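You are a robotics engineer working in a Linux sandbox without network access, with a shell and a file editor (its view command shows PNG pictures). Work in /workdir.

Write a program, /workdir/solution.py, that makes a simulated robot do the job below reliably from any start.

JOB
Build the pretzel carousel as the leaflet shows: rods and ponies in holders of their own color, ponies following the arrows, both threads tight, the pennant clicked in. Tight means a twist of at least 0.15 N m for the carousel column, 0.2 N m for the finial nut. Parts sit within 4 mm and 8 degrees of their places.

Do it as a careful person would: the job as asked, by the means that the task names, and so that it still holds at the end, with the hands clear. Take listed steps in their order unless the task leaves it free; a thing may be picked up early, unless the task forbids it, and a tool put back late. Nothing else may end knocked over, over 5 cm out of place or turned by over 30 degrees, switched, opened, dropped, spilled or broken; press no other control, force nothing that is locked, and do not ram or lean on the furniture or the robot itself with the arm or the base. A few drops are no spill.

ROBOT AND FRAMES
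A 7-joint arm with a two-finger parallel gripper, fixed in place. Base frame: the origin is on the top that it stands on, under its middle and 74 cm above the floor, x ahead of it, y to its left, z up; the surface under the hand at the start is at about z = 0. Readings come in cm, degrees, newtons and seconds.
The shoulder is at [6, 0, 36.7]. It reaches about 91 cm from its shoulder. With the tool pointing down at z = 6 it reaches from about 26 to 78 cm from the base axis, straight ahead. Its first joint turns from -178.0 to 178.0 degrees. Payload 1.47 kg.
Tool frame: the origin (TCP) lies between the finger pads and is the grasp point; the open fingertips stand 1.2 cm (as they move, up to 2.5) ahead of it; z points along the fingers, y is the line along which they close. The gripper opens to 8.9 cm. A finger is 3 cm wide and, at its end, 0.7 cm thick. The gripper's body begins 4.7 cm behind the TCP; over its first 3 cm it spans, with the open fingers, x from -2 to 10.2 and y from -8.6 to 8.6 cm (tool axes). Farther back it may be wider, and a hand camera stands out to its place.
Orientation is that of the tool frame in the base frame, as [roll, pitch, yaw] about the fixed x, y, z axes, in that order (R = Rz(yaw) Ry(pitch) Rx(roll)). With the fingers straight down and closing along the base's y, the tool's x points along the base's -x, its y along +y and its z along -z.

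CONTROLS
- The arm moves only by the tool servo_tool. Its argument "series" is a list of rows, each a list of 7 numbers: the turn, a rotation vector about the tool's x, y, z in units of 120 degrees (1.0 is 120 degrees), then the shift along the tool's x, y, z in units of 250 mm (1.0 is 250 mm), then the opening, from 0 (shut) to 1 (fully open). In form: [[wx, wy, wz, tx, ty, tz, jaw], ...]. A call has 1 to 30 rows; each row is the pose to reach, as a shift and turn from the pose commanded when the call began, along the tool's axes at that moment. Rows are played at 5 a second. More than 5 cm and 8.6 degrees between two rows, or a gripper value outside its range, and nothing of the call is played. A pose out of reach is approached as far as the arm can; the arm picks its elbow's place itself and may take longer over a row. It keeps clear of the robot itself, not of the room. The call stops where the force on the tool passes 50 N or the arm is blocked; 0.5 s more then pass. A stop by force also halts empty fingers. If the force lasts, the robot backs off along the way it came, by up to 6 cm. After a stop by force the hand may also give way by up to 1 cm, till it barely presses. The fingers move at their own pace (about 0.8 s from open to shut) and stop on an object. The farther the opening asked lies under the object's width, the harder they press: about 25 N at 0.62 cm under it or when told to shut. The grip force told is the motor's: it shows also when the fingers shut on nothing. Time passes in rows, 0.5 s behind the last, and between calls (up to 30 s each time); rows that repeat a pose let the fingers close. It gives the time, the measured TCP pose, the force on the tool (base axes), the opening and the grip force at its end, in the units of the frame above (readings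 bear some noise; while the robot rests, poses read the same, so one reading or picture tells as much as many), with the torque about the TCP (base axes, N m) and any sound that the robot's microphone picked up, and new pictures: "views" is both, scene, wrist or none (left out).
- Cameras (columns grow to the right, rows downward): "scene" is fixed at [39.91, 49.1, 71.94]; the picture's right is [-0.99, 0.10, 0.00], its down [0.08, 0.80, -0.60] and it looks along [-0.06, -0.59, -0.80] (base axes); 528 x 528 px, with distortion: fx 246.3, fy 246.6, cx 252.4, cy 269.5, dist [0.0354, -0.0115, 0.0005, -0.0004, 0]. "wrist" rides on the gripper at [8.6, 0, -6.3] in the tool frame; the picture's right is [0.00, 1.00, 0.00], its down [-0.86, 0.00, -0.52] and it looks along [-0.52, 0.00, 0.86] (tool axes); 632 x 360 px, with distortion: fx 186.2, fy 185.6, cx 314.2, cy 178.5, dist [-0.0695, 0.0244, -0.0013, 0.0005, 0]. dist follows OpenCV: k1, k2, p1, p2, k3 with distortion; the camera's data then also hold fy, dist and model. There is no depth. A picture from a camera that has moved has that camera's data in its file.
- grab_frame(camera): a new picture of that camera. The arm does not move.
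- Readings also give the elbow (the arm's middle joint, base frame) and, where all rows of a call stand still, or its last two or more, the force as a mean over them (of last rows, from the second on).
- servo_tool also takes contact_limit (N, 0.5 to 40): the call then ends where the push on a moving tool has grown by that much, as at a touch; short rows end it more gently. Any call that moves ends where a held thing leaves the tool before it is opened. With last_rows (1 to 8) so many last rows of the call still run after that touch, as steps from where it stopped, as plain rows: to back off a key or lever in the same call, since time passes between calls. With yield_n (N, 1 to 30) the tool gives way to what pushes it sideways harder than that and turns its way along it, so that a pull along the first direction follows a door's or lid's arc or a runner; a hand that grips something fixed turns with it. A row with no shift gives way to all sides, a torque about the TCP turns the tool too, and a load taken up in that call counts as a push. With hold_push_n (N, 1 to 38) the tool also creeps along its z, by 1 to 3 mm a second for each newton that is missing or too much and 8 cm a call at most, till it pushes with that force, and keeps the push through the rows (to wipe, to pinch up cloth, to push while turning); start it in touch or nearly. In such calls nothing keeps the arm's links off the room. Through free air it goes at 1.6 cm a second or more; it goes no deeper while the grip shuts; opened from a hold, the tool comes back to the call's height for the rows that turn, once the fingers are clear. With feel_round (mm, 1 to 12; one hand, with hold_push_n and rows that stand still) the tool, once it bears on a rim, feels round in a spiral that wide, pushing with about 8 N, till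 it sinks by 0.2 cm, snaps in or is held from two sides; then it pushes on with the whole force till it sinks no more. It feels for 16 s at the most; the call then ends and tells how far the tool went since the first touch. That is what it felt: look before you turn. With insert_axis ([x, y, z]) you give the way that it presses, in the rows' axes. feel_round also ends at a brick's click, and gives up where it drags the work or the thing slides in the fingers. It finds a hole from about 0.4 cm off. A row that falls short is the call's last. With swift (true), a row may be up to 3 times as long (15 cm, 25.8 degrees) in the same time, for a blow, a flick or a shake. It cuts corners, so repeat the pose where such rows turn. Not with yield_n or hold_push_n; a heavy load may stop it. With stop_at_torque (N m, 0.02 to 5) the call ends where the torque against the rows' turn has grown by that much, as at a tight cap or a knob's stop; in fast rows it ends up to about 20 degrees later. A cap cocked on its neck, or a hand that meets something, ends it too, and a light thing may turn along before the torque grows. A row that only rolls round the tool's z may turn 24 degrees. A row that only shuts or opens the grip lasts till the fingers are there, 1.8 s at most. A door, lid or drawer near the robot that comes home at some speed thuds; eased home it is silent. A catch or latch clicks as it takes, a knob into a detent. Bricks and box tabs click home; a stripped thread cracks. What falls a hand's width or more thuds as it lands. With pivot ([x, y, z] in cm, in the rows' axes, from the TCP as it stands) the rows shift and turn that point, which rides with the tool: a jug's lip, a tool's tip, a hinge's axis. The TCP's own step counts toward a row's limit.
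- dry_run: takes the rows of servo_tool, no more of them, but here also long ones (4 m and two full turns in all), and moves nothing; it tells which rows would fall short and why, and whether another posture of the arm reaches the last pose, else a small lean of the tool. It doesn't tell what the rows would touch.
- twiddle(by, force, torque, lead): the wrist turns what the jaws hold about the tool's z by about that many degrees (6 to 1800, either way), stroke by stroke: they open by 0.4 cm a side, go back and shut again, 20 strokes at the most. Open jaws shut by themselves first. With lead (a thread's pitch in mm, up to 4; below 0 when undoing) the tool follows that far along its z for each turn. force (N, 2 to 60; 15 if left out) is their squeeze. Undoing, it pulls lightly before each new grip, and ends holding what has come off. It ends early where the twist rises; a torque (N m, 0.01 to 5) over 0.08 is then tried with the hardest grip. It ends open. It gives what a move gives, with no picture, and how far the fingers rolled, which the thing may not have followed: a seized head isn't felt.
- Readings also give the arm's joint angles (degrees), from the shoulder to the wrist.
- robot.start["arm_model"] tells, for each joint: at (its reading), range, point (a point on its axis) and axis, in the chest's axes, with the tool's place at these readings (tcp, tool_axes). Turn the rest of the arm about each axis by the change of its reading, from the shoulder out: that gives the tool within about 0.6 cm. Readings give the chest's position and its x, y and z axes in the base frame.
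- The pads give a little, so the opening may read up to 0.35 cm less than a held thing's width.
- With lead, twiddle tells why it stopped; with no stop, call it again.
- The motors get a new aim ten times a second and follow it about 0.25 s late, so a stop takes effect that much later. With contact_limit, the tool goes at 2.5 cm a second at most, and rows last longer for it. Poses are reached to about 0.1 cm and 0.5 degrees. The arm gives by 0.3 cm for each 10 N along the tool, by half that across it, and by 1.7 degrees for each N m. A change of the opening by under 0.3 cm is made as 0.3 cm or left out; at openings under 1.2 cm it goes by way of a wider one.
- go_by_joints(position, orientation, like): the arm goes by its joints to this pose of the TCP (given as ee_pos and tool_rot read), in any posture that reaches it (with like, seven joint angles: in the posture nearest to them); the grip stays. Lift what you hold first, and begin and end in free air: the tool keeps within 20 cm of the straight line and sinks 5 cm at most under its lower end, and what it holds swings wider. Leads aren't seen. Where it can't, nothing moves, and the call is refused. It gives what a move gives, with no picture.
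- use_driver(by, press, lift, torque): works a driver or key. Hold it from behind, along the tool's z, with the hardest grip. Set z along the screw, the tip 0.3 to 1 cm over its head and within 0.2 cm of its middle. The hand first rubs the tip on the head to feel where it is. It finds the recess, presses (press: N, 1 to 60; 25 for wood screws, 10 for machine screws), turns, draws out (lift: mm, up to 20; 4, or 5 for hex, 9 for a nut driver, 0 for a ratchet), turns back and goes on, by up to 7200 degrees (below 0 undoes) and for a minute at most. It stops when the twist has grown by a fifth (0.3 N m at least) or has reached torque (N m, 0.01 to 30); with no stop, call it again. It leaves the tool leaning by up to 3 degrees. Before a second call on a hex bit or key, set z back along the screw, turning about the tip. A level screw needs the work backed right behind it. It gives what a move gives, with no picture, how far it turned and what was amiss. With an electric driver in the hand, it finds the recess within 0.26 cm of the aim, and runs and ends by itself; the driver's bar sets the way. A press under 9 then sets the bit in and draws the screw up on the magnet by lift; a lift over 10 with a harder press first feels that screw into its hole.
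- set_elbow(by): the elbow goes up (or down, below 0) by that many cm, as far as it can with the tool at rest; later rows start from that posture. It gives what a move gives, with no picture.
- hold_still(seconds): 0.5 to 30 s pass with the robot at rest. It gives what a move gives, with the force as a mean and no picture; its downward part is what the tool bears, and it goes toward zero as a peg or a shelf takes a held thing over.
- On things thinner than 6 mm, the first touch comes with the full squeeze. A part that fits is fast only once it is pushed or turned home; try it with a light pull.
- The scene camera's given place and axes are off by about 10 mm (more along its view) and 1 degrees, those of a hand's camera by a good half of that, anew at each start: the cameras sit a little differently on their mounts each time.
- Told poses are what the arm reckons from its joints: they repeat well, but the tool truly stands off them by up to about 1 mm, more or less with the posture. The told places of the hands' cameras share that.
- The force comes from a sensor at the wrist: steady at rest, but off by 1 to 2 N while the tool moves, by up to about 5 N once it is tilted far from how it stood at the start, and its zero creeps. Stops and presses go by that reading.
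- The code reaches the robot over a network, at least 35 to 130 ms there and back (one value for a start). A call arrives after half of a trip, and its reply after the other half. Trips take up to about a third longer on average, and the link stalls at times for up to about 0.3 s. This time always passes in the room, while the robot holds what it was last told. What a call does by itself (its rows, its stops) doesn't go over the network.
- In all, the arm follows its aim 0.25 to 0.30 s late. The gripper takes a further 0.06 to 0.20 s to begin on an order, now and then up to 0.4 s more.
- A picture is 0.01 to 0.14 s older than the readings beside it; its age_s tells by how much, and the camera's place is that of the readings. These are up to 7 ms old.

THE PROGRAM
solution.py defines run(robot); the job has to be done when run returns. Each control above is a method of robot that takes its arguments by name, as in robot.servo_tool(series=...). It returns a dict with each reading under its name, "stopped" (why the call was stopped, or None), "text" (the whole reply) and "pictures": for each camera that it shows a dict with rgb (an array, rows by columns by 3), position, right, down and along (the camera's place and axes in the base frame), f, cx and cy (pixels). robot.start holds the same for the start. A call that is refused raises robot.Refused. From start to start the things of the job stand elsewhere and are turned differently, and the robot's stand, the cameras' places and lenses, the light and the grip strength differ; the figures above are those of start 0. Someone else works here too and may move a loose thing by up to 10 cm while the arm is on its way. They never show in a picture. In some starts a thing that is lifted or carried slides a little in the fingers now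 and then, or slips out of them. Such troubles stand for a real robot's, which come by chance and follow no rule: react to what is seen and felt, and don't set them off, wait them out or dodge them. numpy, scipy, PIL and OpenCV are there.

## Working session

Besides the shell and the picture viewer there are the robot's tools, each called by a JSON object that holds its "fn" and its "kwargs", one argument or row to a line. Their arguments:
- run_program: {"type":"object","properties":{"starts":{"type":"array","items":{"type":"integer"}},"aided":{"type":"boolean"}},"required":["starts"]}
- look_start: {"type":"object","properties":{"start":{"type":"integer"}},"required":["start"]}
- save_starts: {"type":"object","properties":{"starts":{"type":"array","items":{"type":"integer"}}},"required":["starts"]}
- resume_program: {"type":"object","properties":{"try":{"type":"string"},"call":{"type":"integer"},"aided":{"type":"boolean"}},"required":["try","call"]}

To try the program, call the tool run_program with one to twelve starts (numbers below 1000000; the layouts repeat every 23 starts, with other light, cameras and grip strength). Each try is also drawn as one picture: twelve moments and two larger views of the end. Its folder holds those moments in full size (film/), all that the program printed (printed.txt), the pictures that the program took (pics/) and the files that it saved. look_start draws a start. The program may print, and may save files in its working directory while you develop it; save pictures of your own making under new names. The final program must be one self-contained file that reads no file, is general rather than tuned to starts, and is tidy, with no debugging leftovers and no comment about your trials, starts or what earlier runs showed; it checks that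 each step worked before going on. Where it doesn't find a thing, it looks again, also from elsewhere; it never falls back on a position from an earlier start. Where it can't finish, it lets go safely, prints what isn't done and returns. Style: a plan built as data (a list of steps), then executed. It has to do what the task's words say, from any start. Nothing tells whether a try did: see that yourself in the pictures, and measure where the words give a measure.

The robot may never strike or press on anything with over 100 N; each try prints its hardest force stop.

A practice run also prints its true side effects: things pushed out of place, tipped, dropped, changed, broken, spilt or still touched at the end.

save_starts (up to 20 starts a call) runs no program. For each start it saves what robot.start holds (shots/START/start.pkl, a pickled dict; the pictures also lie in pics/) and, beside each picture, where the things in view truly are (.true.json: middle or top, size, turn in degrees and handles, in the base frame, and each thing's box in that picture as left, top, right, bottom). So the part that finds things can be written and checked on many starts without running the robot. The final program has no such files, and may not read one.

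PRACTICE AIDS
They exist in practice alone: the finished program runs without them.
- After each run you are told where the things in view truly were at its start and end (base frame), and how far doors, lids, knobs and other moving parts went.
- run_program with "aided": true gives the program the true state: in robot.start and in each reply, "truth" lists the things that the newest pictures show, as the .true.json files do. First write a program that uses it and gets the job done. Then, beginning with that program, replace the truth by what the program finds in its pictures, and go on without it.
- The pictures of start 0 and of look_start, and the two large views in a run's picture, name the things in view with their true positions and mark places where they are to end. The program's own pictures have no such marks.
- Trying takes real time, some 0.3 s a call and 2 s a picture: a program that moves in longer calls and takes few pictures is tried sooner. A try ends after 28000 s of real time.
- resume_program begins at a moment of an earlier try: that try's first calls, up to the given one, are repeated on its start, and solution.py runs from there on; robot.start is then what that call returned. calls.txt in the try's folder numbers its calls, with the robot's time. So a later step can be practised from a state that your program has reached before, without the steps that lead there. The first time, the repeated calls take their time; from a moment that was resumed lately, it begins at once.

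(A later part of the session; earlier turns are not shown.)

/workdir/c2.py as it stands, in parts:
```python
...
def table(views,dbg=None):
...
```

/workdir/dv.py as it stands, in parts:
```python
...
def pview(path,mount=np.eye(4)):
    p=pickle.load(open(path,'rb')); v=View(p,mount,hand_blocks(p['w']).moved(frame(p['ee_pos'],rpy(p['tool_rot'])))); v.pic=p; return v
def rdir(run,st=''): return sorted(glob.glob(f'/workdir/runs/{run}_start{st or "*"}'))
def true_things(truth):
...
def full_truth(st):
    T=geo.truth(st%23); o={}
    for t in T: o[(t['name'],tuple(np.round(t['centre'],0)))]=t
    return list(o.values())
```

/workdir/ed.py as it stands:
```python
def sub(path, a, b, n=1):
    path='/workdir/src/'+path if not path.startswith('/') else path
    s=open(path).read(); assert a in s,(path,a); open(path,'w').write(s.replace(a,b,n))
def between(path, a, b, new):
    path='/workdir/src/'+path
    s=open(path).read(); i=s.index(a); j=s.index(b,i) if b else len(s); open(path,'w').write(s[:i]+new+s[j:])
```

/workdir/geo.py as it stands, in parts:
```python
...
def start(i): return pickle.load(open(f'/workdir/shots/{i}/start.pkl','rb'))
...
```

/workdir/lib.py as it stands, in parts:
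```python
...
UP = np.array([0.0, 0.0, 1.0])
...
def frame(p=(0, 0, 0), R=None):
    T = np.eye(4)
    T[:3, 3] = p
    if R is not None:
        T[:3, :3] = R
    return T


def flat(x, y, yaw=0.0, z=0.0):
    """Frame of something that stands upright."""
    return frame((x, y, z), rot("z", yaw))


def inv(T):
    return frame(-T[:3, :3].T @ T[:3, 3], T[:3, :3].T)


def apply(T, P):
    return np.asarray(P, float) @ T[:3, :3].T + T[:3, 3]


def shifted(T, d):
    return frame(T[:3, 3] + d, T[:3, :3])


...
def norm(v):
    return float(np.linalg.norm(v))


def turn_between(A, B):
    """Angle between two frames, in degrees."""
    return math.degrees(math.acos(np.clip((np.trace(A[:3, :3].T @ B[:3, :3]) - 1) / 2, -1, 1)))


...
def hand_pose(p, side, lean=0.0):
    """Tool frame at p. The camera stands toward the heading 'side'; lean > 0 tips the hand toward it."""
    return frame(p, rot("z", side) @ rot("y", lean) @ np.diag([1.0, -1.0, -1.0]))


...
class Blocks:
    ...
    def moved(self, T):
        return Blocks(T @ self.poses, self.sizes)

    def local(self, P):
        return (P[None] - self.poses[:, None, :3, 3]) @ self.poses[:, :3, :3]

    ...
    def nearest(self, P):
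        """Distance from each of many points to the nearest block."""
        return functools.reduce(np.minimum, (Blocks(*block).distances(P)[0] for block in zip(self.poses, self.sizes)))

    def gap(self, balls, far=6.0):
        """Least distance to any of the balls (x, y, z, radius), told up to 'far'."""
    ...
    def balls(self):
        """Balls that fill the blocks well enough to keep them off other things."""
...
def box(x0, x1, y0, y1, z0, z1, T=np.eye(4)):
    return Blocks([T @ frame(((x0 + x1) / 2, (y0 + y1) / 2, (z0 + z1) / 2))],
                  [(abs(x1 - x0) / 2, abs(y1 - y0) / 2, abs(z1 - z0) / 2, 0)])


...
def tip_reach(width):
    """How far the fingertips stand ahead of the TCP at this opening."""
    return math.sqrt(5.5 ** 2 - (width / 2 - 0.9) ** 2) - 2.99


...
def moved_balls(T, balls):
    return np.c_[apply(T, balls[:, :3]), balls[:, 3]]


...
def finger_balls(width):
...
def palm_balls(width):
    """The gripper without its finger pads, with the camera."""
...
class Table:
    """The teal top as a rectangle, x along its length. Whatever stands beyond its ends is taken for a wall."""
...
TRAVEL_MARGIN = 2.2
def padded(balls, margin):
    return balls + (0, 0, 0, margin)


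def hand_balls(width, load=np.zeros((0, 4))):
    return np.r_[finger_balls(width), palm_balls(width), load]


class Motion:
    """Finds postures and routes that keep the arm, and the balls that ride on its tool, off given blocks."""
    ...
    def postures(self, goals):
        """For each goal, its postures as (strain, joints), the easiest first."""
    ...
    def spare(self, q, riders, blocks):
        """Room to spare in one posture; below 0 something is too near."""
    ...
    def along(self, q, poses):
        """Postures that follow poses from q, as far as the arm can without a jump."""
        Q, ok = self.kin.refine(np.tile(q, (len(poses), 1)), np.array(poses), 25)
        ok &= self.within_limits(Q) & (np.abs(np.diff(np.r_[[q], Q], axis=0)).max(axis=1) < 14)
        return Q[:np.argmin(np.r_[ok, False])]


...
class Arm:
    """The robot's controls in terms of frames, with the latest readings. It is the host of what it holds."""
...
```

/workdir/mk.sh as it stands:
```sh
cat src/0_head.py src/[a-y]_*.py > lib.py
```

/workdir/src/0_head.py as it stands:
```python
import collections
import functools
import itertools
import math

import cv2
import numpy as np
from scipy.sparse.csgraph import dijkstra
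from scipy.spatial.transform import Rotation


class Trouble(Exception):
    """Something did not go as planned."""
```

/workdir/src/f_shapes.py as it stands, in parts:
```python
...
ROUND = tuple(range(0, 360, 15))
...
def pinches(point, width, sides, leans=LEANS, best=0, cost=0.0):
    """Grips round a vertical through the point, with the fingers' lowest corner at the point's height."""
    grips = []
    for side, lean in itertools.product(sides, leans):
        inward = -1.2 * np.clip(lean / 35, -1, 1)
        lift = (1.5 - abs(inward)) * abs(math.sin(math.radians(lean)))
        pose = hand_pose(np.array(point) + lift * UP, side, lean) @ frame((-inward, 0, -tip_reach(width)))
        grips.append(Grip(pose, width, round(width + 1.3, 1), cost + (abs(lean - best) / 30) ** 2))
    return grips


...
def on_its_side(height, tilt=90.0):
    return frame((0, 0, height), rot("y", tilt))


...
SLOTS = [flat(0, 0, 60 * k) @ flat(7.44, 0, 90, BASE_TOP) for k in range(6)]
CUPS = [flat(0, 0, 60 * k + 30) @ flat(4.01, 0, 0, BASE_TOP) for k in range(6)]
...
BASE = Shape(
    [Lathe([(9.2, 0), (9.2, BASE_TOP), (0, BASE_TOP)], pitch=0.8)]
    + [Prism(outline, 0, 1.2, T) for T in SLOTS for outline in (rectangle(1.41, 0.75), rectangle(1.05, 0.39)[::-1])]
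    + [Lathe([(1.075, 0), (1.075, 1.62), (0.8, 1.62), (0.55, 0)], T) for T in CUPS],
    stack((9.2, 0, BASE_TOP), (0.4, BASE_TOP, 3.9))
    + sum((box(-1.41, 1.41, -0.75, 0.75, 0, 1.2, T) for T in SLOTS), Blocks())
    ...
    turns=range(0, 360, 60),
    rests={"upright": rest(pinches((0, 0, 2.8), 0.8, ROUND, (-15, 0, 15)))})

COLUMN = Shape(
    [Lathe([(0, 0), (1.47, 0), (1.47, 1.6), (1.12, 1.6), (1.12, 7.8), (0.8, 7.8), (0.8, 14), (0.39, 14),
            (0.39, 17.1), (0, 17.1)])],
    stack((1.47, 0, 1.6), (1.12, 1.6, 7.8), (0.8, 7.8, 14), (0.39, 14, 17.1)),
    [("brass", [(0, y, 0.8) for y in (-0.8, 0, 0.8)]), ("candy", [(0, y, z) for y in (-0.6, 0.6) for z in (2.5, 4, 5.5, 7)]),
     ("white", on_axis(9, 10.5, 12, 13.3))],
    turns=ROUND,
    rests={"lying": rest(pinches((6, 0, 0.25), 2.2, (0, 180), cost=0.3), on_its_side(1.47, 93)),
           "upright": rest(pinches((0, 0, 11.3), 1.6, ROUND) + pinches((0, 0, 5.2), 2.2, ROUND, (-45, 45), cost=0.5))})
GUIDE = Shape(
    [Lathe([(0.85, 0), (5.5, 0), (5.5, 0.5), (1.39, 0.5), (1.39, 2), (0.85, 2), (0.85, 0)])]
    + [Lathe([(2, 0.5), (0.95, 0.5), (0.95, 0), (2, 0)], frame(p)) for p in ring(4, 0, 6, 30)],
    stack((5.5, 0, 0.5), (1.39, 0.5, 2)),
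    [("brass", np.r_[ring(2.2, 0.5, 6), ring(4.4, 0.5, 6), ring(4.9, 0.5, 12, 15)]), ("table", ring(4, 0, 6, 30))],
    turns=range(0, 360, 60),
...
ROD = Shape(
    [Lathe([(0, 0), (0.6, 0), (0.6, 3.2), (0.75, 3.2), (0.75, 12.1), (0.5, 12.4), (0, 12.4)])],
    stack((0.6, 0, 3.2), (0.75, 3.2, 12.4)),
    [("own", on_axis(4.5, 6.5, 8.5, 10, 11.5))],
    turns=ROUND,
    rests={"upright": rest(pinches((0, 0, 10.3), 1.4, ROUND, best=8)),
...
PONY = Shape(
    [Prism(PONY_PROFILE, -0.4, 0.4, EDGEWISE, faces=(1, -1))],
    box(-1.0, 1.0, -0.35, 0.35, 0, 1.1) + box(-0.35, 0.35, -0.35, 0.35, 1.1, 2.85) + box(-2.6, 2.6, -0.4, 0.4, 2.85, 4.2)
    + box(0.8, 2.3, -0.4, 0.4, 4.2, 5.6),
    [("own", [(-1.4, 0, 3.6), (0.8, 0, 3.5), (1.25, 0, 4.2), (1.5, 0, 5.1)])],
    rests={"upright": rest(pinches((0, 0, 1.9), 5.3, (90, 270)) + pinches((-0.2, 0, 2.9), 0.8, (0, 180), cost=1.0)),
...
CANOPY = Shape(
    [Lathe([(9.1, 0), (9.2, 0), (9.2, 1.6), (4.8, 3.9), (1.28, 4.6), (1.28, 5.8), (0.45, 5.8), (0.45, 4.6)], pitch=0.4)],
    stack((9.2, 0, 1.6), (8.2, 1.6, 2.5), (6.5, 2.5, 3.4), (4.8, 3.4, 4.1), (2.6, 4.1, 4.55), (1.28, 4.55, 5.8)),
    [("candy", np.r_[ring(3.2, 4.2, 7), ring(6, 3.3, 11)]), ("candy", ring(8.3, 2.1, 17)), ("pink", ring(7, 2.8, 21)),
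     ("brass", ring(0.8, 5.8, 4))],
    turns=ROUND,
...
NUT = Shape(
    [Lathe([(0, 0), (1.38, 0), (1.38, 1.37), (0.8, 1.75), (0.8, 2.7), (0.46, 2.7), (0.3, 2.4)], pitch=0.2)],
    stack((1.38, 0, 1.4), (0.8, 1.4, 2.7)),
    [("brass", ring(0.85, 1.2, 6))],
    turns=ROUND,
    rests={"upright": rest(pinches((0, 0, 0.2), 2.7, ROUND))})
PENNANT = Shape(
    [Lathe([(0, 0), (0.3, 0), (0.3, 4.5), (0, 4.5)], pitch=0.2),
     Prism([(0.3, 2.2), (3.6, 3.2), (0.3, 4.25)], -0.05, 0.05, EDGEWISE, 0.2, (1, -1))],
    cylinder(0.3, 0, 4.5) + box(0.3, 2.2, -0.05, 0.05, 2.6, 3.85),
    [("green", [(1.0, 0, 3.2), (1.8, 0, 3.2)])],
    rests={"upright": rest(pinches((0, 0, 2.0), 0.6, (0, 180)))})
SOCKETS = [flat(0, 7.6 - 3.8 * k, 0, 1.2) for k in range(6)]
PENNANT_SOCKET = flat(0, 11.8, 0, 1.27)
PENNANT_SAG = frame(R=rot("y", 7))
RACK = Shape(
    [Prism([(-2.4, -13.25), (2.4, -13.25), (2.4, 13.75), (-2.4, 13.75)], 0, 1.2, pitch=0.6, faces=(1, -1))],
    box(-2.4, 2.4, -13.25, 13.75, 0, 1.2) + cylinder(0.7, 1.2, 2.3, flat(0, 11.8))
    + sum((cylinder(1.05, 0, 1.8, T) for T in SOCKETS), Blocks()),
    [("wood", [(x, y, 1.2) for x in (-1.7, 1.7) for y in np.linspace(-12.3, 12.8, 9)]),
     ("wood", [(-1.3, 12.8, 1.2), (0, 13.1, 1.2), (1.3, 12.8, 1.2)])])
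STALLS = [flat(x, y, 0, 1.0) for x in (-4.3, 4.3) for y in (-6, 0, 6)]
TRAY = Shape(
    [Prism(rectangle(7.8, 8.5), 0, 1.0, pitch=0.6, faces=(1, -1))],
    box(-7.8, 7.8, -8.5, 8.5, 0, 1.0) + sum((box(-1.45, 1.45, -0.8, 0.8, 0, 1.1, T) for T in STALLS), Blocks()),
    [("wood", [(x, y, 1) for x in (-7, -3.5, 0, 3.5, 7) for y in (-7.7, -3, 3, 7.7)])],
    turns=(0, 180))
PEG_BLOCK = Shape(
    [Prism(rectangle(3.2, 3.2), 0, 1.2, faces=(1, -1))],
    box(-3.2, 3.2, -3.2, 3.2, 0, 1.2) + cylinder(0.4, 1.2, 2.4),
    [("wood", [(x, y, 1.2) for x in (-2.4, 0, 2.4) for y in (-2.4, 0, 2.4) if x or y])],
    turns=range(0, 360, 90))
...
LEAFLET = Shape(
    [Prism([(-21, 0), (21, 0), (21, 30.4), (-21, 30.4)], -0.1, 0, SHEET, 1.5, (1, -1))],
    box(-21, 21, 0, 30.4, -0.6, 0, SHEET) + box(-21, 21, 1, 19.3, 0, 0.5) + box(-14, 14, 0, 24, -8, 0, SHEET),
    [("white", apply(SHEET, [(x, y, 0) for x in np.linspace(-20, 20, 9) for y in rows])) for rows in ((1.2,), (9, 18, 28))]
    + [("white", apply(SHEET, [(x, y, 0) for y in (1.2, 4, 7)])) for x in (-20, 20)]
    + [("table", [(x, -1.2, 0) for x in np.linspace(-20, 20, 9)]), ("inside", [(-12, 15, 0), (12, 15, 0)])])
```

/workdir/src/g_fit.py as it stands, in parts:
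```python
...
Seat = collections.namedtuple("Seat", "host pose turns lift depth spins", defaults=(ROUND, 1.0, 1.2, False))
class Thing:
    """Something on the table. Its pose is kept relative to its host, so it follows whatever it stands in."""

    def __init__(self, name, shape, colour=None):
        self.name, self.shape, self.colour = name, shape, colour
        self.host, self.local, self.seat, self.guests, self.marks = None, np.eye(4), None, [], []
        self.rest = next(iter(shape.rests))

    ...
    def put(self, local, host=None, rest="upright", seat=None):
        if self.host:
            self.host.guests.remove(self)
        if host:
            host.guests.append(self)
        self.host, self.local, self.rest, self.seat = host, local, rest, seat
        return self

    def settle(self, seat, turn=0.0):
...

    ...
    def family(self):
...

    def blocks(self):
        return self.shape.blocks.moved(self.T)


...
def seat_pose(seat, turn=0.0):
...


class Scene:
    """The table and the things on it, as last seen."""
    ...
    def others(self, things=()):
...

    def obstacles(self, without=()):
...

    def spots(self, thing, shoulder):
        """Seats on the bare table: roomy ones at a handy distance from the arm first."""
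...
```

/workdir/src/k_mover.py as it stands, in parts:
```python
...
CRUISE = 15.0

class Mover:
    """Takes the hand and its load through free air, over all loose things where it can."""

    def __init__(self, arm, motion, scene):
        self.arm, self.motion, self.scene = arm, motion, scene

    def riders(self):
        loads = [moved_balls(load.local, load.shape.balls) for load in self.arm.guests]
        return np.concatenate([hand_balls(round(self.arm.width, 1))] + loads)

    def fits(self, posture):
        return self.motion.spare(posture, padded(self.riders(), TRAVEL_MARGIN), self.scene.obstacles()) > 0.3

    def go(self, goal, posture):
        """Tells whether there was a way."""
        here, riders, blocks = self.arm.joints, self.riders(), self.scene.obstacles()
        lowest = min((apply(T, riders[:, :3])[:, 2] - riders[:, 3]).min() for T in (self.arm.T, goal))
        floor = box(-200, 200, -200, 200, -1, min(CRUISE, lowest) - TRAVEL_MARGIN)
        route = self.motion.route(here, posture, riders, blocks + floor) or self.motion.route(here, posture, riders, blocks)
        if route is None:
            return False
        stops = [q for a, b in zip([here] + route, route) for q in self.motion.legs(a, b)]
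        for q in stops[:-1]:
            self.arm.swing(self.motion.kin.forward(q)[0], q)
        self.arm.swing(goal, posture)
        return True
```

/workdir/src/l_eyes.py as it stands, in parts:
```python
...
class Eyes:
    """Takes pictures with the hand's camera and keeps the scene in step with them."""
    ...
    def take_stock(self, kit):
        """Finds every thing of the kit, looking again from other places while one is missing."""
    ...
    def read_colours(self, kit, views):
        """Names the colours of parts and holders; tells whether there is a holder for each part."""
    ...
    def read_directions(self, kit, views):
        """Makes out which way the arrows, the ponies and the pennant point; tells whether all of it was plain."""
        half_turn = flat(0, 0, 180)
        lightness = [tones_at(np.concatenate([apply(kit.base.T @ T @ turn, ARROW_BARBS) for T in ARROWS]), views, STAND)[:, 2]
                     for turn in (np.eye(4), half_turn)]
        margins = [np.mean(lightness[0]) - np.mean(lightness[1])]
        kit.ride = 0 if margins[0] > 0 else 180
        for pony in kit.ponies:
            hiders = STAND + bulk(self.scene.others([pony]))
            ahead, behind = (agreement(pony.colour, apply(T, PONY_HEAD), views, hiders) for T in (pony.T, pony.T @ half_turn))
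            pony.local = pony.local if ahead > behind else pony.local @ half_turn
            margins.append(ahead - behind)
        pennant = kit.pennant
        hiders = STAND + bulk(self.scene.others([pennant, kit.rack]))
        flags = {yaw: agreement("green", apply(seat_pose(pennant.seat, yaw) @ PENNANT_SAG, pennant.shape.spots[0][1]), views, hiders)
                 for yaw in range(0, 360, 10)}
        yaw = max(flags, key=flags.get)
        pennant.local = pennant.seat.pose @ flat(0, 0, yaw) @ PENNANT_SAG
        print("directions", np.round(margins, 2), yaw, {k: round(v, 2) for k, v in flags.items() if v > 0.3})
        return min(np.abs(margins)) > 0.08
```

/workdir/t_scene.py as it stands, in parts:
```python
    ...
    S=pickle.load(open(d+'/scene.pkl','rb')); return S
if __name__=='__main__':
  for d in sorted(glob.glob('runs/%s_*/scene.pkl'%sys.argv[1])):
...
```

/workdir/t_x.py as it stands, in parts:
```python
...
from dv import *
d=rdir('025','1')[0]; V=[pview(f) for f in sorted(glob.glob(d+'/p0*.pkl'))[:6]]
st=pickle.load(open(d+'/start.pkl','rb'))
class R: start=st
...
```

View /workdir/v/a.png

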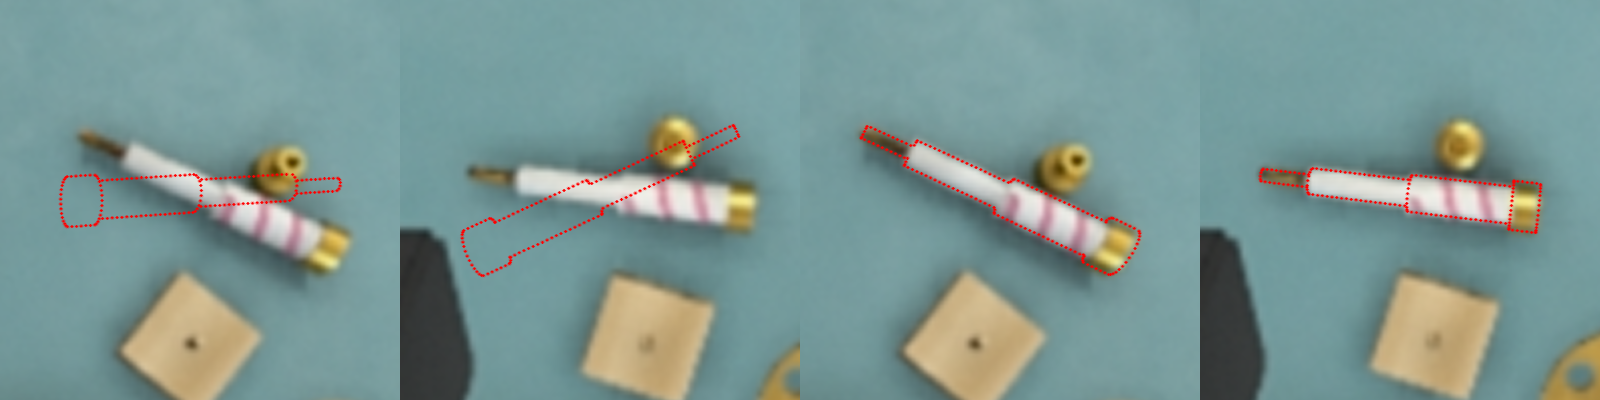

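```bash
cd /workdir && cat > src/m_plan.py <<'EOF'
# ---------------------------------------------------------------- choosing grips

# 'path' runs from the tool's pose at the thing by way of the gate, where the load is free, into the open.
Stance = collections.namedtuple("Stance", "path posture turn")
Move = collections.namedtuple("Move", "cost grip seat stances")


class Stances:
    """The ways to hold a thing at one place, by grip and turn. They are worked out only as far as they matter."""

    def __init__(self, planner, thing, grips, seat=None, near=None):
        self.motion, self.thing = planner.motion, thing
        self.blocks = planner.scene.obstacles(thing.family())
        self.lift = (seat or thing.seat or Seat(None, None)).lift
        self.spins = bool(seat and seat.spins)
        places = [(turn, seat_pose(seat, turn)) for turn in seat.turns] if seat else [(0, thing.T)]
        known, self.ways = {}, []
        self.index = np.zeros((len(grips), len(places)), int)
        for (i, grip), (j, (turn, T)) in itertools.product(enumerate(grips), enumerate(places)):
            key = (grip.width, *np.round((T @ grip.pose)[:3].ravel() + 1e-4, 2))
            if key not in known:
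                known[key] = len(self.ways)
                self.ways.append((grip, T))
            self.index[i, j] = known[key]
        self.turns = [turn for turn, _ in places]
        self.postures = [sorted(((strain + (0 if near is None else norm(q - near) / 150), q) for strain, q in options),
                                key=lambda option: option[0])
                         for options in self.motion.postures([T @ grip.pose for grip, T in self.ways])]
        self.cost = np.array([options[0][0] if options else np.inf for options in self.postures])
        self.cramp, self.paths = {}, {}

    def work_out(self, k):
        """Takes way k one stage further; tells whether it was already worked out in full."""
        if k in self.paths:
            return True
        if k not in self.cramp:
            self.cramp[k] = self.crampedness(*self.ways[k])
        else:
            path = self.way_out(*self.ways[k], self.postures[k][0][1])
            if path:
                self.paths[k] = path
            else:
                del self.postures[k][0]
        self.cost[k] = self.postures[k][0][0] + self.cramp[k] if self.postures[k] else np.inf
        return False

    def crampedness(self, grip, T):
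        tool, own = T @ grip.pose, self.thing.shape.blocks.moved(T)
        fingers = moved_balls(tool, np.r_[finger_balls(grip.opening), finger_balls(grip.width)])
        palm = np.r_[palm_balls(grip.opening), palm_balls(grip.width)]
        finger_gap, palm_gap = self.blocks.gap(fingers), self.blocks.gap(moved_balls(tool, palm))
        if self.spins:
            palm_gap = min(self.blocks.gap(moved_balls(tool @ flat(0, 0, turn), palm)) for turn in range(0, 360, 20)) - 0.6
        palm_gap = min(palm_gap, own.gap(moved_balls(tool, palm)) + 0.2)
        if finger_gap < 0.1 or palm_gap < 0.4:
            return np.inf
        return 2 * max(0, 1 - finger_gap / 0.6) + 2 * max(0, 1 - palm_gap / 1.5)

    def way_out(self, grip, T, q):
        """The path and its last posture, if it is free both for the open hand and for the loaded one."""
        tool = T @ grip.pose
        load = moved_balls(inv(grip.pose), self.thing.shape.balls)
        empty, shut, loaded = hand_balls(grip.opening), hand_balls(grip.width), hand_balls(grip.width, load)
        around = self.blocks + self.thing.shape.blocks.moved(T)
        rise = [shifted(tool, h * UP) for h in np.linspace(0, self.lift, math.ceil(self.lift / 1.2) + 1)]
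        outward = (tool[:3, 3] - self.motion.kin.shoulder) * (1, 1, 0)

        def free(posture, riders, margin):
            return (self.motion.spare(posture, padded(empty, margin), around) > 0
                    and self.motion.spare(posture, padded(riders, margin), self.blocks) > 0)

        for direction in (UP, -tool[:3, 2], 0.8 * UP + 0.6 * outward / norm(outward) * np.sign(45 - norm(outward))):
            poses = rise + [shifted(rise[-1], s * direction) for s in np.arange(1.2, 20, 1.2)]
            passed = []
            for k, (pose, posture) in enumerate(zip(poses, self.motion.along(q, poses))):
                if not free(posture, loaded if k >= len(rise) else shut, 0.05):
                    break
                passed.append((pose, posture))
                if lowest(pose, loaded) > CRUISE and k >= len(rise) and free(posture, loaded, TRAVEL_MARGIN):
                    break
            if len(passed) < len(rise):
                return None
            for pose, posture in passed[:len(rise) - 1:-1]:
                if free(posture, loaded, TRAVEL_MARGIN):
                    return [tool, rise[-1], pose], posture
        return None

    def best(self):
        """For each grip, its cheapest way so far."""
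        return self.index[np.arange(len(self.index)), self.cost[self.index].argmin(axis=1)]

    def stance(self, i, k):
        return Stance(*self.paths[k], self.turns[list(self.index[i]).index(k)])


def cheapest(grips, seat, *places):
    """The cheapest grip that serves at all the places, or None."""
    while grips:
        ways = [place.best() for place in places]
        total = np.array([grip.cost for grip in grips]) + sum(place.cost[k] for place, k in zip(places, ways))
        i = int(np.argmin(total))
        if not np.isfinite(total[i]):
            break
        if all(place.work_out(k[i]) for place, k in zip(places, ways)):
            return Move(total[i], grips[i], seat, [place.stance(i, k[i]) for place, k in zip(places, ways)])
    return None


@contextlib.contextmanager
def in_thought(things):
    """Lets things be moved in the scene, and puts them back afterwards."""
    before = [(thing.local, thing.host, thing.rest, thing.seat) for thing in things]
    try:
        yield
    finally:
        for thing, state in zip(things, before):
            thing.put(*state)


def is_plumb(grip):
    return grip.pose[2, 2] < -0.999


class Planner:
    """Chooses how to take a thing to its seat, if need be by way of another place."""

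    def __init__(self, motion, scene):
        self.motion, self.scene = motion, scene

    def hold(self, thing, grips, seat=None, near=None):
        """How to hold a thing at a seat, or where it is."""
        return cheapest(grips, seat, Stances(self, thing, grips, seat, near))

    def transfer(self, thing, seat, near=None):
        grips = [grip for grip in thing.shape.rests[thing.rest].grips if is_plumb(grip) or not seat.spins]
        return cheapest(grips, seat, Stances(self, thing, grips, near=near), Stances(self, thing, grips, seat))

    def stopovers(self, thing):
        """Seats where a thing can be put down for a new grip."""
        if not thing.berths:
            return list(itertools.islice(self.scene.spots(thing, self.motion.kin.shoulder), 4))
        return [seat for seat in thing.berths if not any(other.seat is seat for other in self.scene.others([thing]))]

    def next_move(self, thing, seat, near=None):
        """The first move toward the seat, with the cost of the hardest move on that way; None if there is no way."""
        best = self.transfer(thing, seat, near)
        for stopover in self.stopovers(thing):
            for turns in [stopover.turns] if len(stopover.turns) > 2 else [(turn,) for turn in stopover.turns]:
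                if best and best.cost < (EASY if best.seat is seat else EASY + REGRIP):
                    return best
                first = self.transfer(thing, stopover._replace(turns=turns), near)
                with in_thought([thing]):
                    second = first and self.transfer(thing.settle(stopover, first.stances[1].turn), seat)
                if second and (not best or max(first.cost, second.cost) + REGRIP < best.cost):
                    best = first._replace(cost=max(first.cost, second.cost) + REGRIP)
        return best


EOF
cat > src/p_kit.py <<'EOF'
# ---------------------------------------------------------------- the kit and the plan

# Steps of one stage may be taken in any order; 'skill' is the method of Job that carries a step out.
Step = collections.namedtuple("Step", "stage skill thing seat")


class Kit:
    """The things of the job, each in its holder. 'ride' is 0 where the arrows run counter-clockwise, else 180."""

    def __init__(self):
        self.base, self.column, self.guide = Thing("base", BASE), Thing("column", COLUMN), Thing("rod guide", GUIDE)
        self.canopy, self.nut = Thing("canopy", CANOPY), Thing("finial nut", NUT)
        self.rack, self.tray = Thing("rod rack", RACK), Thing("pony tray", TRAY)
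        self.leaflet, self.peg_block = Thing("leaflet", LEAFLET), Thing("peg block", PEG_BLOCK)
        sockets = [Seat(self.rack, T, ROUND, 2.6, 1.8) for T in SOCKETS]
        stalls = [Seat(self.tray, T, (0, 180), 1.9, 1.1) for T in STALLS]
        self.rods = [Thing("rod", ROD, "candy", sockets).settle(seat) for seat in sockets]
        self.ponies = [Thing("pony", PONY, "paint", stalls).settle(seat) for seat in stalls]
        socket = Seat(self.rack, PENNANT_SOCKET, ROUND, 1.8, 1.0)
        self.pennant = Thing("pennant", PENNANT, None, [socket]).settle(socket)
        self.loose = [self.base, self.leaflet, self.canopy, self.rack, self.tray, self.guide, self.peg_block,
                      self.column, self.nut]
        self.ride = 0


def make_plan(kit, shoulder):
    """The leaflet's steps. Rods and ponies go to holders of their own colour, those at a handy distance first."""
    def on_column(height, lift, depth, turns=ROUND, spins=False):
        return Seat(kit.base, flat(0, 0, 0, height), turns, lift, depth, spins)

    def matched(parts, holders):
        for part in sorted(parts, key=lambda part: abs(norm((part.T[:3, 3] - shoulder)[:2]) - 45)):
            yield part, holders.pop([colour for colour, _ in holders].index(part.colour))[1]

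    colours = [colour for colour, _ in kit.base.marks]
    cups = [(colour, Seat(kit.base, T, ROUND, 9.3, 1.6)) for colour, T in zip(colours[:6], CUPS)]
    slots = [(colour, Seat(kit.base, T, (kit.ride,), 2.0, 1.1)) for colour, T in zip(colours[6:], SLOTS)]
    return ([Step(2, "screw_on", kit.column, on_column(3.1, 1.8, 0.8, spins=True)),
             Step(3, "seat", kit.guide, on_column(10.4, 10.3, 1.2, GUIDE.turns))]
            + [Step(4, "seat", rod, seat) for rod, seat in matched(kit.rods, cups)]
            + [Step(5, "seat", pony, seat) for pony, seat in matched(kit.ponies, slots)]
            + [Step(6, "seat", kit.canopy, on_column(13.0, 7.7, 1.2)),
               Step(7, "screw_on", kit.nut, on_column(19.65, 1.0, 0.8, spins=True)),
               Step(8, "click_in", kit.pennant, on_column(20.6, 1.8, 0.9))])


EOF
python - <<'EOF'
from ed import *
sub('0_head.py','import functools','import contextlib\nimport functools')
sub('m_plan.py','Move = collections.namedtuple("Move", "cost grip seat stances")\n','Move = collections.namedtuple("Move", "cost grip seat stances")\nEASY, REGRIP = 8.0, 4.0\n')
sub('g_fit.py','''    def __init__(self, name, shape, colour=None):
        self.name, self.shape, self.colour = name, shape, colour''','''    def __init__(self, name, shape, colour=None, berths=()):
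        self.name, self.shape, self.colour, self.berths = name, shape, colour, berths''')
sub('k_mover.py','''class Mover:''','''def lowest(T, balls):
    return (apply(T, balls[:, :3])[:, 2] - balls[:, 3]).min()


class Mover:''')
sub('k_mover.py','''        lowest = min((apply(T, riders[:, :3])[:, 2] - riders[:, 3]).min() for T in (self.arm.T, goal))
        floor = box(-200, 200, -200, 200, -1, min(CRUISE, lowest) - TRAVEL_MARGIN)''','''        floor = box(-200, 200, -200, 200, -1, min(CRUISE, lowest(self.arm.T, riders), lowest(goal, riders)) - TRAVEL_MARGIN)''')
sub('f_shapes.py','''rests={"lying": rest(pinches((6, 0, 0.25), 2.2, (0, 180), cost=0.3), on_its_side(1.47, 93)),''','''rests={"lying": rest([grip for along, width, cost in ((6, 2.2, 0), (3.6, 2.2, 1), (9.5, 1.6, 2))
                          for grip in pinches((along, 0, 0.25), width, (0, 180), cost=cost)], on_its_side(1.47, 93)),''')
sub('f_shapes.py','rest(pinches((0, 0, 2.8), 0.8, ROUND, (-15, 0, 15)))','rest(pinches((0, 0, 2.8), 0.8, ROUND))')
sub('f_shapes.py','round(width + 1.3, 1)','round(width + 1.2, 1)')
sub('l_eyes.py','''        print("directions", np.round(margins, 2), yaw, {k: round(v, 2) for k, v in flags.items() if v > 0.3})
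''','')
EOF
sh mk.sh
cat > t_plan.py <<'EOF'
import sys; sys.path.insert(0,'/workdir')
from dv import *
def offline(d):
    """scene from the six survey pictures of a run folder"""
    st=pickle.load(open(d+'/start.pkl','rb')); f=d+'/stock.pkl'
    import os
    V=[pview(p) for p in sorted(glob.glob(d+'/p0*.pkl'))[:6]]
    class R: start=st
    scene=Scene(Table(V)); eyes=Eyes(Mover(Arm(R),Motion(st),scene)); kit=Kit()
    if os.path.exists(f):
        S=pickle.load(open(f,'rb'))
        for t,(T,rest) in zip(kit.loose,S): t.put(T,rest=rest); scene.things+=t.family()
        scene.explored=True
    else:
        eyes.arm.slide=lambda *a:0; eyes.survey=lambda *a:V
        eyes.take_stock(kit); pickle.dump([(t.T,t.rest) for t in kit.loose],open(f,'wb'))
    eyes.read_colours(kit,V)
    tp=[t for t in true_things(full_truth(int(d.split('start')[1]))) if t.shape is PONY][0]
    for p in kit.ponies:
        if turn_between(p.T,tp.T)>90: p.local=p.local@flat(0,0,180)
    kit.pennant.local=kit.pennant.seat.pose@flat(0,0,180)@PENNANT_SAG
    return kit,scene,eyes
def lean(T): return np.degrees(np.arcsin(-T[2,0]))
if __name__=='__main__':
  for a in sys.argv[1:]:
    d=rdir(*a.split(':'))[0]; kit,scene,eyes=offline(d); pl=Planner(eyes.motion,scene); sh=eyes.motion.kin.shoulder
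    out=[]; t0=time.time()
    for s in make_plan(kit,sh):
        m=pl.next_move(s.thing,s.seat)
        out.append(s.thing.name[-3:]+(' --' if not m else ' %.1f%s'%(m.cost,'' if m.seat is s.seat else '*')))
        s.thing.settle(s.seat,s.seat.turns[0])
    print(a,'r%.0f %.0fs'%(norm((kit.base.T[:3,3]-sh)[:2]),time.time()-t0),'|'.join(out),flush=True)
EOF
(python t_plan.py 025:1 025:2 025:3 025:4 025:5 025:6 > /tmp/a.txt 2>&1 & python t_plan.py 025:7 025:8 025:9 025:10 025:11 025:0 > /tmp/b.txt 2>&1; wait); cat /tmp/a.txt /tmp/b.txt
```

```text
025:1 r38 13s umn 8.5*|ide --|rod 0.1|rod 0.1|rod 0.1|rod 0.1|rod 0.1|rod 0.1|ony 2.3|ony 2.1|ony 2.1|ony 3.9|ony 4.6|ony 6.6*|opy --|nut 1.3|ant 2.5
025:2 r34 28s umn --|ide --|rod 0.1|rod 0.1|rod 0.1|rod 0.1|rod 0.1|rod 0.1|ony 0.9|ony 0.8|ony --|ony 0.8|ony --|ony 1.0|opy 0.7|nut --|ant 1.0
025:3 r38 11s umn 7.7*|ide --|rod 0.1|rod 0.1|rod 0.1|rod 0.1|rod 0.1|rod 0.1|ony --|ony 0.8|ony 4.9|ony 1.0|ony 3.3|ony 1.0|opy 0.0|nut 1.3|ant 1.0
025:4 r39 17s umn 9.1*|ide --|rod 0.1|rod 0.1|rod 0.1|rod 0.1|rod 0.1|rod 0.1|ony 2.8|ony 2.1|ony 6.1*|ony 5.6*|ony 7.6*|ony 8.3*|opy --|nut 1.3|ant 2.9
025:5 r43 18s umn 9.1*|ide --|rod 0.1|rod 0.1|rod 0.1|rod 0.1|rod 0.1|rod 0.1|ony 3.5|ony 2.8|ony 5.4|ony 8.1*|ony 6.0*|ony 6.0*|opy --|nut 1.3|ant --
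025:6 r27 22s umn --|ide --|rod 0.9|rod 0.1|rod 0.1|rod 0.1|rod 0.1|rod 0.3|ony --|ony 1.0|ony 0.8|ony --|ony 0.8|ony 0.8|opy 0.0|nut 2.5|ant 1.0
025:7 r36 11s umn 8.2*|ide --|rod 0.1|rod 0.1|rod 0.1|rod 0.1|rod 0.1|rod 0.3|ony --|ony 0.8|ony 0.8|ony 1.6|ony 2.8|ony 1.0|opy 0.0|nut --|ant 1.1
025:8 r42 16s umn 10.3*|ide --|rod 0.1|rod 0.1|rod 0.1|rod 0.1|rod 0.1|rod 0.1|ony 0.8|ony 0.8|ony 0.8|ony 5.6*|ony 5.7*|ony 5.2*|opy 0.7|nut 2.0|ant 1.0
025:9 r40 12s umn --|ide --|rod 0.1|rod 0.1|rod 0.1|rod 0.1|rod 0.1|rod 0.1|ony 1.5|ony 1.5|ony 3.1|ony 1.7|ony 2.1|ony 2.2|opy 0.0|nut 1.3|ant 2.5
025:10 r43 22s umn 11.6*|ide --|rod 0.1|rod 0.1|rod 0.1|rod 0.1|rod 0.1|rod 0.1|ony 2.2|ony 1.0|ony 0.8|ony 5.3*|ony 5.3*|ony 5.5*|opy 0.0|nut --|ant 1.0
025:11 r35 23s umn 7.8*|ide --|rod 0.1|rod 0.1|rod 0.1|rod 0.2|rod 0.1|rod 0.2|ony 8.1*|ony 1.2|ony 1.0|ony --|ony 9.9*|ony 7.1*|opy 0.0|nut 2.4|ant 3.2
025:0 r18 15s umn --|ide --|rod 2.1|rod 0.1|rod 0.1|rod 2.3|rod 0.5|rod 0.1|ony --|ony --|ony 1.4|ony 2.4|ony 1.4|ony 2.2|opy 0.7|nut 5.9|ant 1.0
```

```bash
cd /workdir && cat > t_why.py <<'EOF'
from t_plan import *
def why(pl,thing,seat,grips):
    S=Stances(pl,thing,grips,seat); C=collections.defaultdict(collections.Counter)
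    for k,(g,T) in enumerate(S.ways):
        key=(g.width,round(lean(T@g.pose)))
        if not S.postures[k]: C[key]['ik']+=1; continue
        tool=T@g.pose
        if not np.isfinite(S.crampedness(g,T)):
            f=S.blocks.gap(moved_balls(tool,np.r_[finger_balls(g.opening),finger_balls(g.width)])); p=S.blocks.gap(moved_balls(tool,palm_balls(g.opening)))
            C[key]['fing' if f<0.1 else 'palm' if p<0.4 else 'own/spin']+=1; continue
        if C[key]['OK']>1: continue
        while np.isfinite(S.cost[k]) and not S.work_out(k): pass
        if k in S.paths: C[key]['OK']+=1; continue
        own=thing.shape.blocks.moved(T).gap(moved_balls(tool,hand_balls(g.opening)))
        C[key]['ownfinger' if own<0.05 else 'path']+=1
    return ' '.join('%s%s'%(k,{a:b for a,b in v.items() if b}) for k,v in C.items()).replace("'",'')
for a in sys.argv[1:]:
    run,st,n=a.split(':'); kit,scene,eyes=offline(rdir(run,st)[0]); pl=Planner(eyes.motion,scene); sh=eyes.motion.kin.shoulder
    plan=make_plan(kit,sh)
    for s in plan[:int(n)]: s.thing.settle(s.seat,s.seat.turns[0])
    s=plan[int(n)]; t=s.thing; print(a,t,t.T[:3,3],'r %.0f'%norm((t.T[:3,3]-sh)[:2]),'leaflet gap %.1f stand %.1f room %.1f'%tuple(b.nearest(t.T[None,:3,3]+UP*5)[0] for b in (kit.leaflet.blocks(),STAND,scene.table.room)))
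    print('  pick',why(pl,t,None,t.shape.rests[t.rest].grips))
    print('  seat',why(pl,t,s.seat,[g for g in t.shape.rests['upright'].grips if is_plumb(g) or not s.seat.spins]))
EOF
python t_why.py 025:1:1 025:1:14 025:2:0 025:2:15 025:9:0 025:7:15 025:10:15 025:5:16
```

```text
Traceback (most recent call last):
  File "/workdir/t_why.py", line 19, in <module>
    plan=make_plan(kit,sh)
  File "/workdir/lib.py", line 1550, in make_plan
    + [Step(5, "seat", pony, seat) for pony, seat in matched(kit.ponies, slots)]
                                                     ~~~~~~~^^^^^^^^^^^^^^^^^^^
  File "/workdir/lib.py", line 1542, in matched
    yield part, holders.pop([colour for colour, _ in holders].index(part.colour))[1]
                            ~~~~~~~~~~~~~~~~~~~~~~~~~~~~~~~~~~~~~~~^^^^^^^^^^^^^
ValueError: 'yellow' is not in list
```

```bash
cd /workdir && rm runs/025_*/stock.pkl && python - <<'EOF'
from ed import *
sub('/workdir/t_plan.py',"S=pickle.load(open(f,'rb'))","S,m=pickle.load(open(f,'rb'))\n        for v in V: v.T=v.told@m")
sub('/workdir/t_plan.py',"pickle.dump([(t.T,t.rest) for t in kit.loose],","pickle.dump(([(t.T,t.rest) for t in kit.loose],eyes.mount),")
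EOF
python t_why.py 025:1:1 025:1:14 025:2:0 025:2:15 025:9:0 025:7:15 025:10:15 025:5:16
```

```text
025:1:1 rod guide [60.76 15.75 -0.  ] r 57 leaflet gap 11.1 stand 46.3 room 36.7
  pick (2.7, -45){fing: 16, ik: 8} (2.7, -36){fing: 18, ik: 6} (2.7, -25){fing: 24} (2.7, 25){fing: 24} (2.7, 36){fing: 18, ik: 6} (2.7, 45){fing: 16, ik: 8}
  seat (2.7, -45){ownfinger: 24} (2.7, -36){ownfinger: 24} (2.7, -25){ownfinger: 24} (2.7, 25){ownfinger: 24} (2.7, 36){ownfinger: 21, palm: 3} (2.7, 45){ownfinger: 21, palm: 3}
025:1:14 canopy [84.47 20.88 -0.  ] r 81 leaflet gap 19.3 stand 70.0 room 21.8
  pick (2.55, -45){ownfinger: 7, ik: 17} (2.55, -30){ownfinger: 5, ik: 19} (2.55, -15){ik: 24} (2.55, 0){ik: 24} (2.55, 15){ik: 24} (2.55, 30){ik: 19, ownfinger: 5} (2.55, 45){ik: 17, ownfinger: 7}
  seat (2.55, -45){ownfinger: 24} (2.55, -30){ownfinger: 24} (2.55, -15){OK: 2} (2.55, 0){OK: 2} (2.55, 15){OK: 2} (2.55, 30){ownfinger: 24} (2.55, 45){ownfinger: 24}
025:2:0 column [ 9.79 40.81  1.47] r 41 leaflet gap 7.9 stand 17.3 room 17.3
  pick (2.2, -45){fing: 4} (2.2, -30){fing: 4} (2.2, -15){fing: 4} (2.2, 0){OK: 2} (2.2, 15){fing: 4} (2.2, 30){fing: 4} (2.2, 45){fing: 4} (1.6, -45){fing: 2} (1.6, -30){fing: 2} (1.6, -15){fing: 2} (1.6, 0){OK: 2} (1.6, 15){fing: 2} (1.6, 30){fing: 2} (1.6, 45){fing: 2}
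  seat (1.6, 0){OK: 2}
025:2:15 finial nut [20.35 15.82 -0.  ] r 21 leaflet gap 30.6 stand 6.4 room 6.4
  pick (2.7, -45){fing: 23, ik: 1} (2.7, -30){fing: 22, ik: 2} (2.7, -15){fing: 23, ik: 1} (2.7, 0){palm: 24} (2.7, 15){fing: 23, ik: 1} (2.7, 30){fing: 23, ik: 1} (2.7, 45){fing: 23, ik: 1}
  seat (2.7, 0){OK: 2}
025:9:0 column [ 25.55 -13.45   1.47] r 24 leaflet gap 33.8 stand 11.1 room 11.1
  pick (2.2, -45){fing: 4} (2.2, -30){fing: 4} (2.2, -15){fing: 4} (2.2, 0){OK: 2} (2.2, 15){fing: 4} (2.2, 30){fing: 4} (2.2, 45){fing: 4} (1.6, -45){fing: 2} (1.6, -30){fing: 2} (1.6, -15){fing: 2} (1.6, 0){fing: 2} (1.6, 15){fing: 2} (1.6, 30){fing: 2} (1.6, 45){fing: 2}
  seat (1.6, 0){OK: 2}
025:7:15 finial nut [ 32.86 -68.46  -0.  ] r 74 leaflet gap 32.1 stand 58.0 room 27.5
  pick (2.7, -45){ik: 14, fing: 10} (2.7, -30){ik: 14, fing: 10} (2.7, -15){ik: 14, fing: 10} (2.7, 0){ik: 24} (2.7, 15){fing: 10, ik: 14} (2.7, 30){fing: 10, ik: 14} (2.7, 45){fing: 10, ik: 14}
  seat (2.7, 0){OK: 2}
025:10:15 finial nut [24.23  4.83  0.  ] r 19 leaflet gap 35.9 stand 10.0 room 10.0
  pick (2.7, -45){fing: 23, ik: 1} (2.7, -30){fing: 23, ik: 1} (2.7, -15){fing: 20, ik: 4} (2.7, 0){path: 19, palm: 5} (2.7, 15){fing: 22, ik: 2} (2.7, 30){fing: 23, ik: 1} (2.7, 45){fing: 23, ik: 1}
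  seat (2.7, 0){OK: 2}
025:5:16 pennant [17.39 16.27  1.27] r 20 leaflet gap 28.9 stand 3.1 room 3.1
  pick (0.6, -38){palm: 1} (0.6, -23){palm: 1} (0.6, -8){palm: 1} (0.6, 7){palm: 1} (0.6, 22){palm: 1} (0.6, 37){palm: 1} (0.6, 52){palm: 1} (0.6, -52){palm: 1} (0.6, -37){palm: 1} (0.6, -22){ik: 1} (0.6, -7){palm: 1} (0.6, 8){palm: 1} (0.6, 23){palm: 1} (0.6, 38){palm: 1}
  seat (0.6, -45){fing: 24} (0.6, -30){OK: 2} (0.6, -15){OK: 2} (0.6, 0){OK: 2} (0.6, 15){OK: 2} (0.6, 30){OK: 2} (0.6, 45){fing: 24}
```

```bash
cd /workdir && python - <<'EOF'
from ed import *
between('f_shapes.py','        inward = -1.2','        grips.append','''        corner = 1.2 * np.clip(lean / 35, -1, 1)
        lift = (1.5 - abs(corner)) * abs(math.sin(math.radians(lean)))
        pose = hand_pose(np.array(point) + lift * UP, side, lean) @ frame((-corner, 0, -tip_reach(width)))
''')
EOF
sh mk.sh
(python t_plan.py 025:1 025:2 025:3 025:4 025:5 025:6 024:20 024:37 > /tmp/a.txt 2>&1 & python t_plan.py 025:7 025:8 025:9 025:10 025:11 025:0 024:41 > /tmp/b.txt 2>&1; wait); cat /tmp/a.txt /tmp/b.txt | sed 's/rod 0.1|//g'
```

```text
025:1 r38 9s umn 7.7*|ide 1.3|ony 2.6|ony 2.3|ony 2.0|ony 2.3|ony 4.5|ony 6.7*|opy 0.4|nut 1.3|ant 1.7
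025:2 r34 17s umn 6.3*|ide 2.4|ony 1.1|ony 1.0|ony 2.0|ony 1.0|ony --|ony 1.2|opy 1.1|nut 7.7*|ant 1.1
025:3 r38 9s umn 6.6*|ide 1.3|ony 4.5|ony 1.0|ony 5.4|ony 1.3|ony 2.5|ony --|opy 0.0|nut 1.3|ant 1.1
025:4 r39 13s umn 7.9*|ide 1.3|ony 2.3|ony 2.3|ony 6.3*|ony 5.6*|ony 7.0*|ony 8.3*|opy 1.5|nut 1.3|ant 3.0
025:5 r43 11s umn 6.6*|ide 1.3|ony 2.3|ony 3.7|ony 3.5|ony 4.2|ony 7.1*|ony 6.4*|opy 0.4|nut 1.3|ant --
025:6 r27 22s umn --|ide 2.3|rod 1.8|rod 0.5|ony --|ony 1.2|ony 1.0|ony --|ony 1.1|ony 1.0|opy 0.0|nut 2.5|ant 1.1
024:20 r28 9s umn 6.4*|ide 2.0|rod 0.3|rod 1.0|ony --|ony 1.1|ony 1.0|ony 1.0|ony 1.0|ony 1.9|opy 0.0|nut 6.8*|ant 1.1
024:37 r32 17s umn 6.7*|ide 1.4|rod 1.1|rod 0.5|ony 1.8|ony 2.9|ony --|ony 3.5|ony 7.5*|ony 5.8*|opy 0.4|nut 1.3|ant 4.1
025:7 r36 7s umn 6.3*|ide 1.3|rod 0.3|rod 0.7|ony 4.4|ony 1.0|ony 1.0|ony 1.9|ony 3.1|ony 1.3|opy 0.0|nut 6.4*|ant 1.2
025:8 r42 12s umn 7.0*|ide 1.9|ony 1.0|ony 1.0|ony 1.0|ony 5.7*|ony 5.7*|ony 5.2*|opy 0.8|nut 2.0|ant 1.1
025:9 r40 9s umn 6.1*|ide 1.3|ony 2.2|ony 2.3|ony 9.5*|ony 1.9|ony 2.3|ony 2.7|opy 0.0|nut 1.3|ant 1.7
025:10 r43 11s umn 8.3*|ide 1.9|ony 1.6|ony 1.3|ony 1.0|ony 5.2*|ony 5.2*|ony 6.3*|opy 0.0|nut 6.8*|ant 1.1
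025:11 r35 15s umn 5.6*|ide 1.3|rod 0.5|ony 8.4*|ony 1.3|ony 1.3|ony 9.1*|ony 9.9*|ony 6.8*|opy 0.0|nut 2.4|ant 2.9
025:0 r18 15s umn --|ide 2.9|rod 2.1|rod 0.5|rod 2.3|rod 0.5|ony --|ony --|ony 1.6|ony 2.1|ony 1.7|ony 2.3|opy 0.8|nut 5.9|ant 1.1
024:41 r32 21s umn --|ide 1.4|rod 0.5|ony --|ony 2.1|ony 2.5|ony 5.5*|ony 5.4*|ony 7.1*|opy 0.0|nut 1.3|ant 4.3
```

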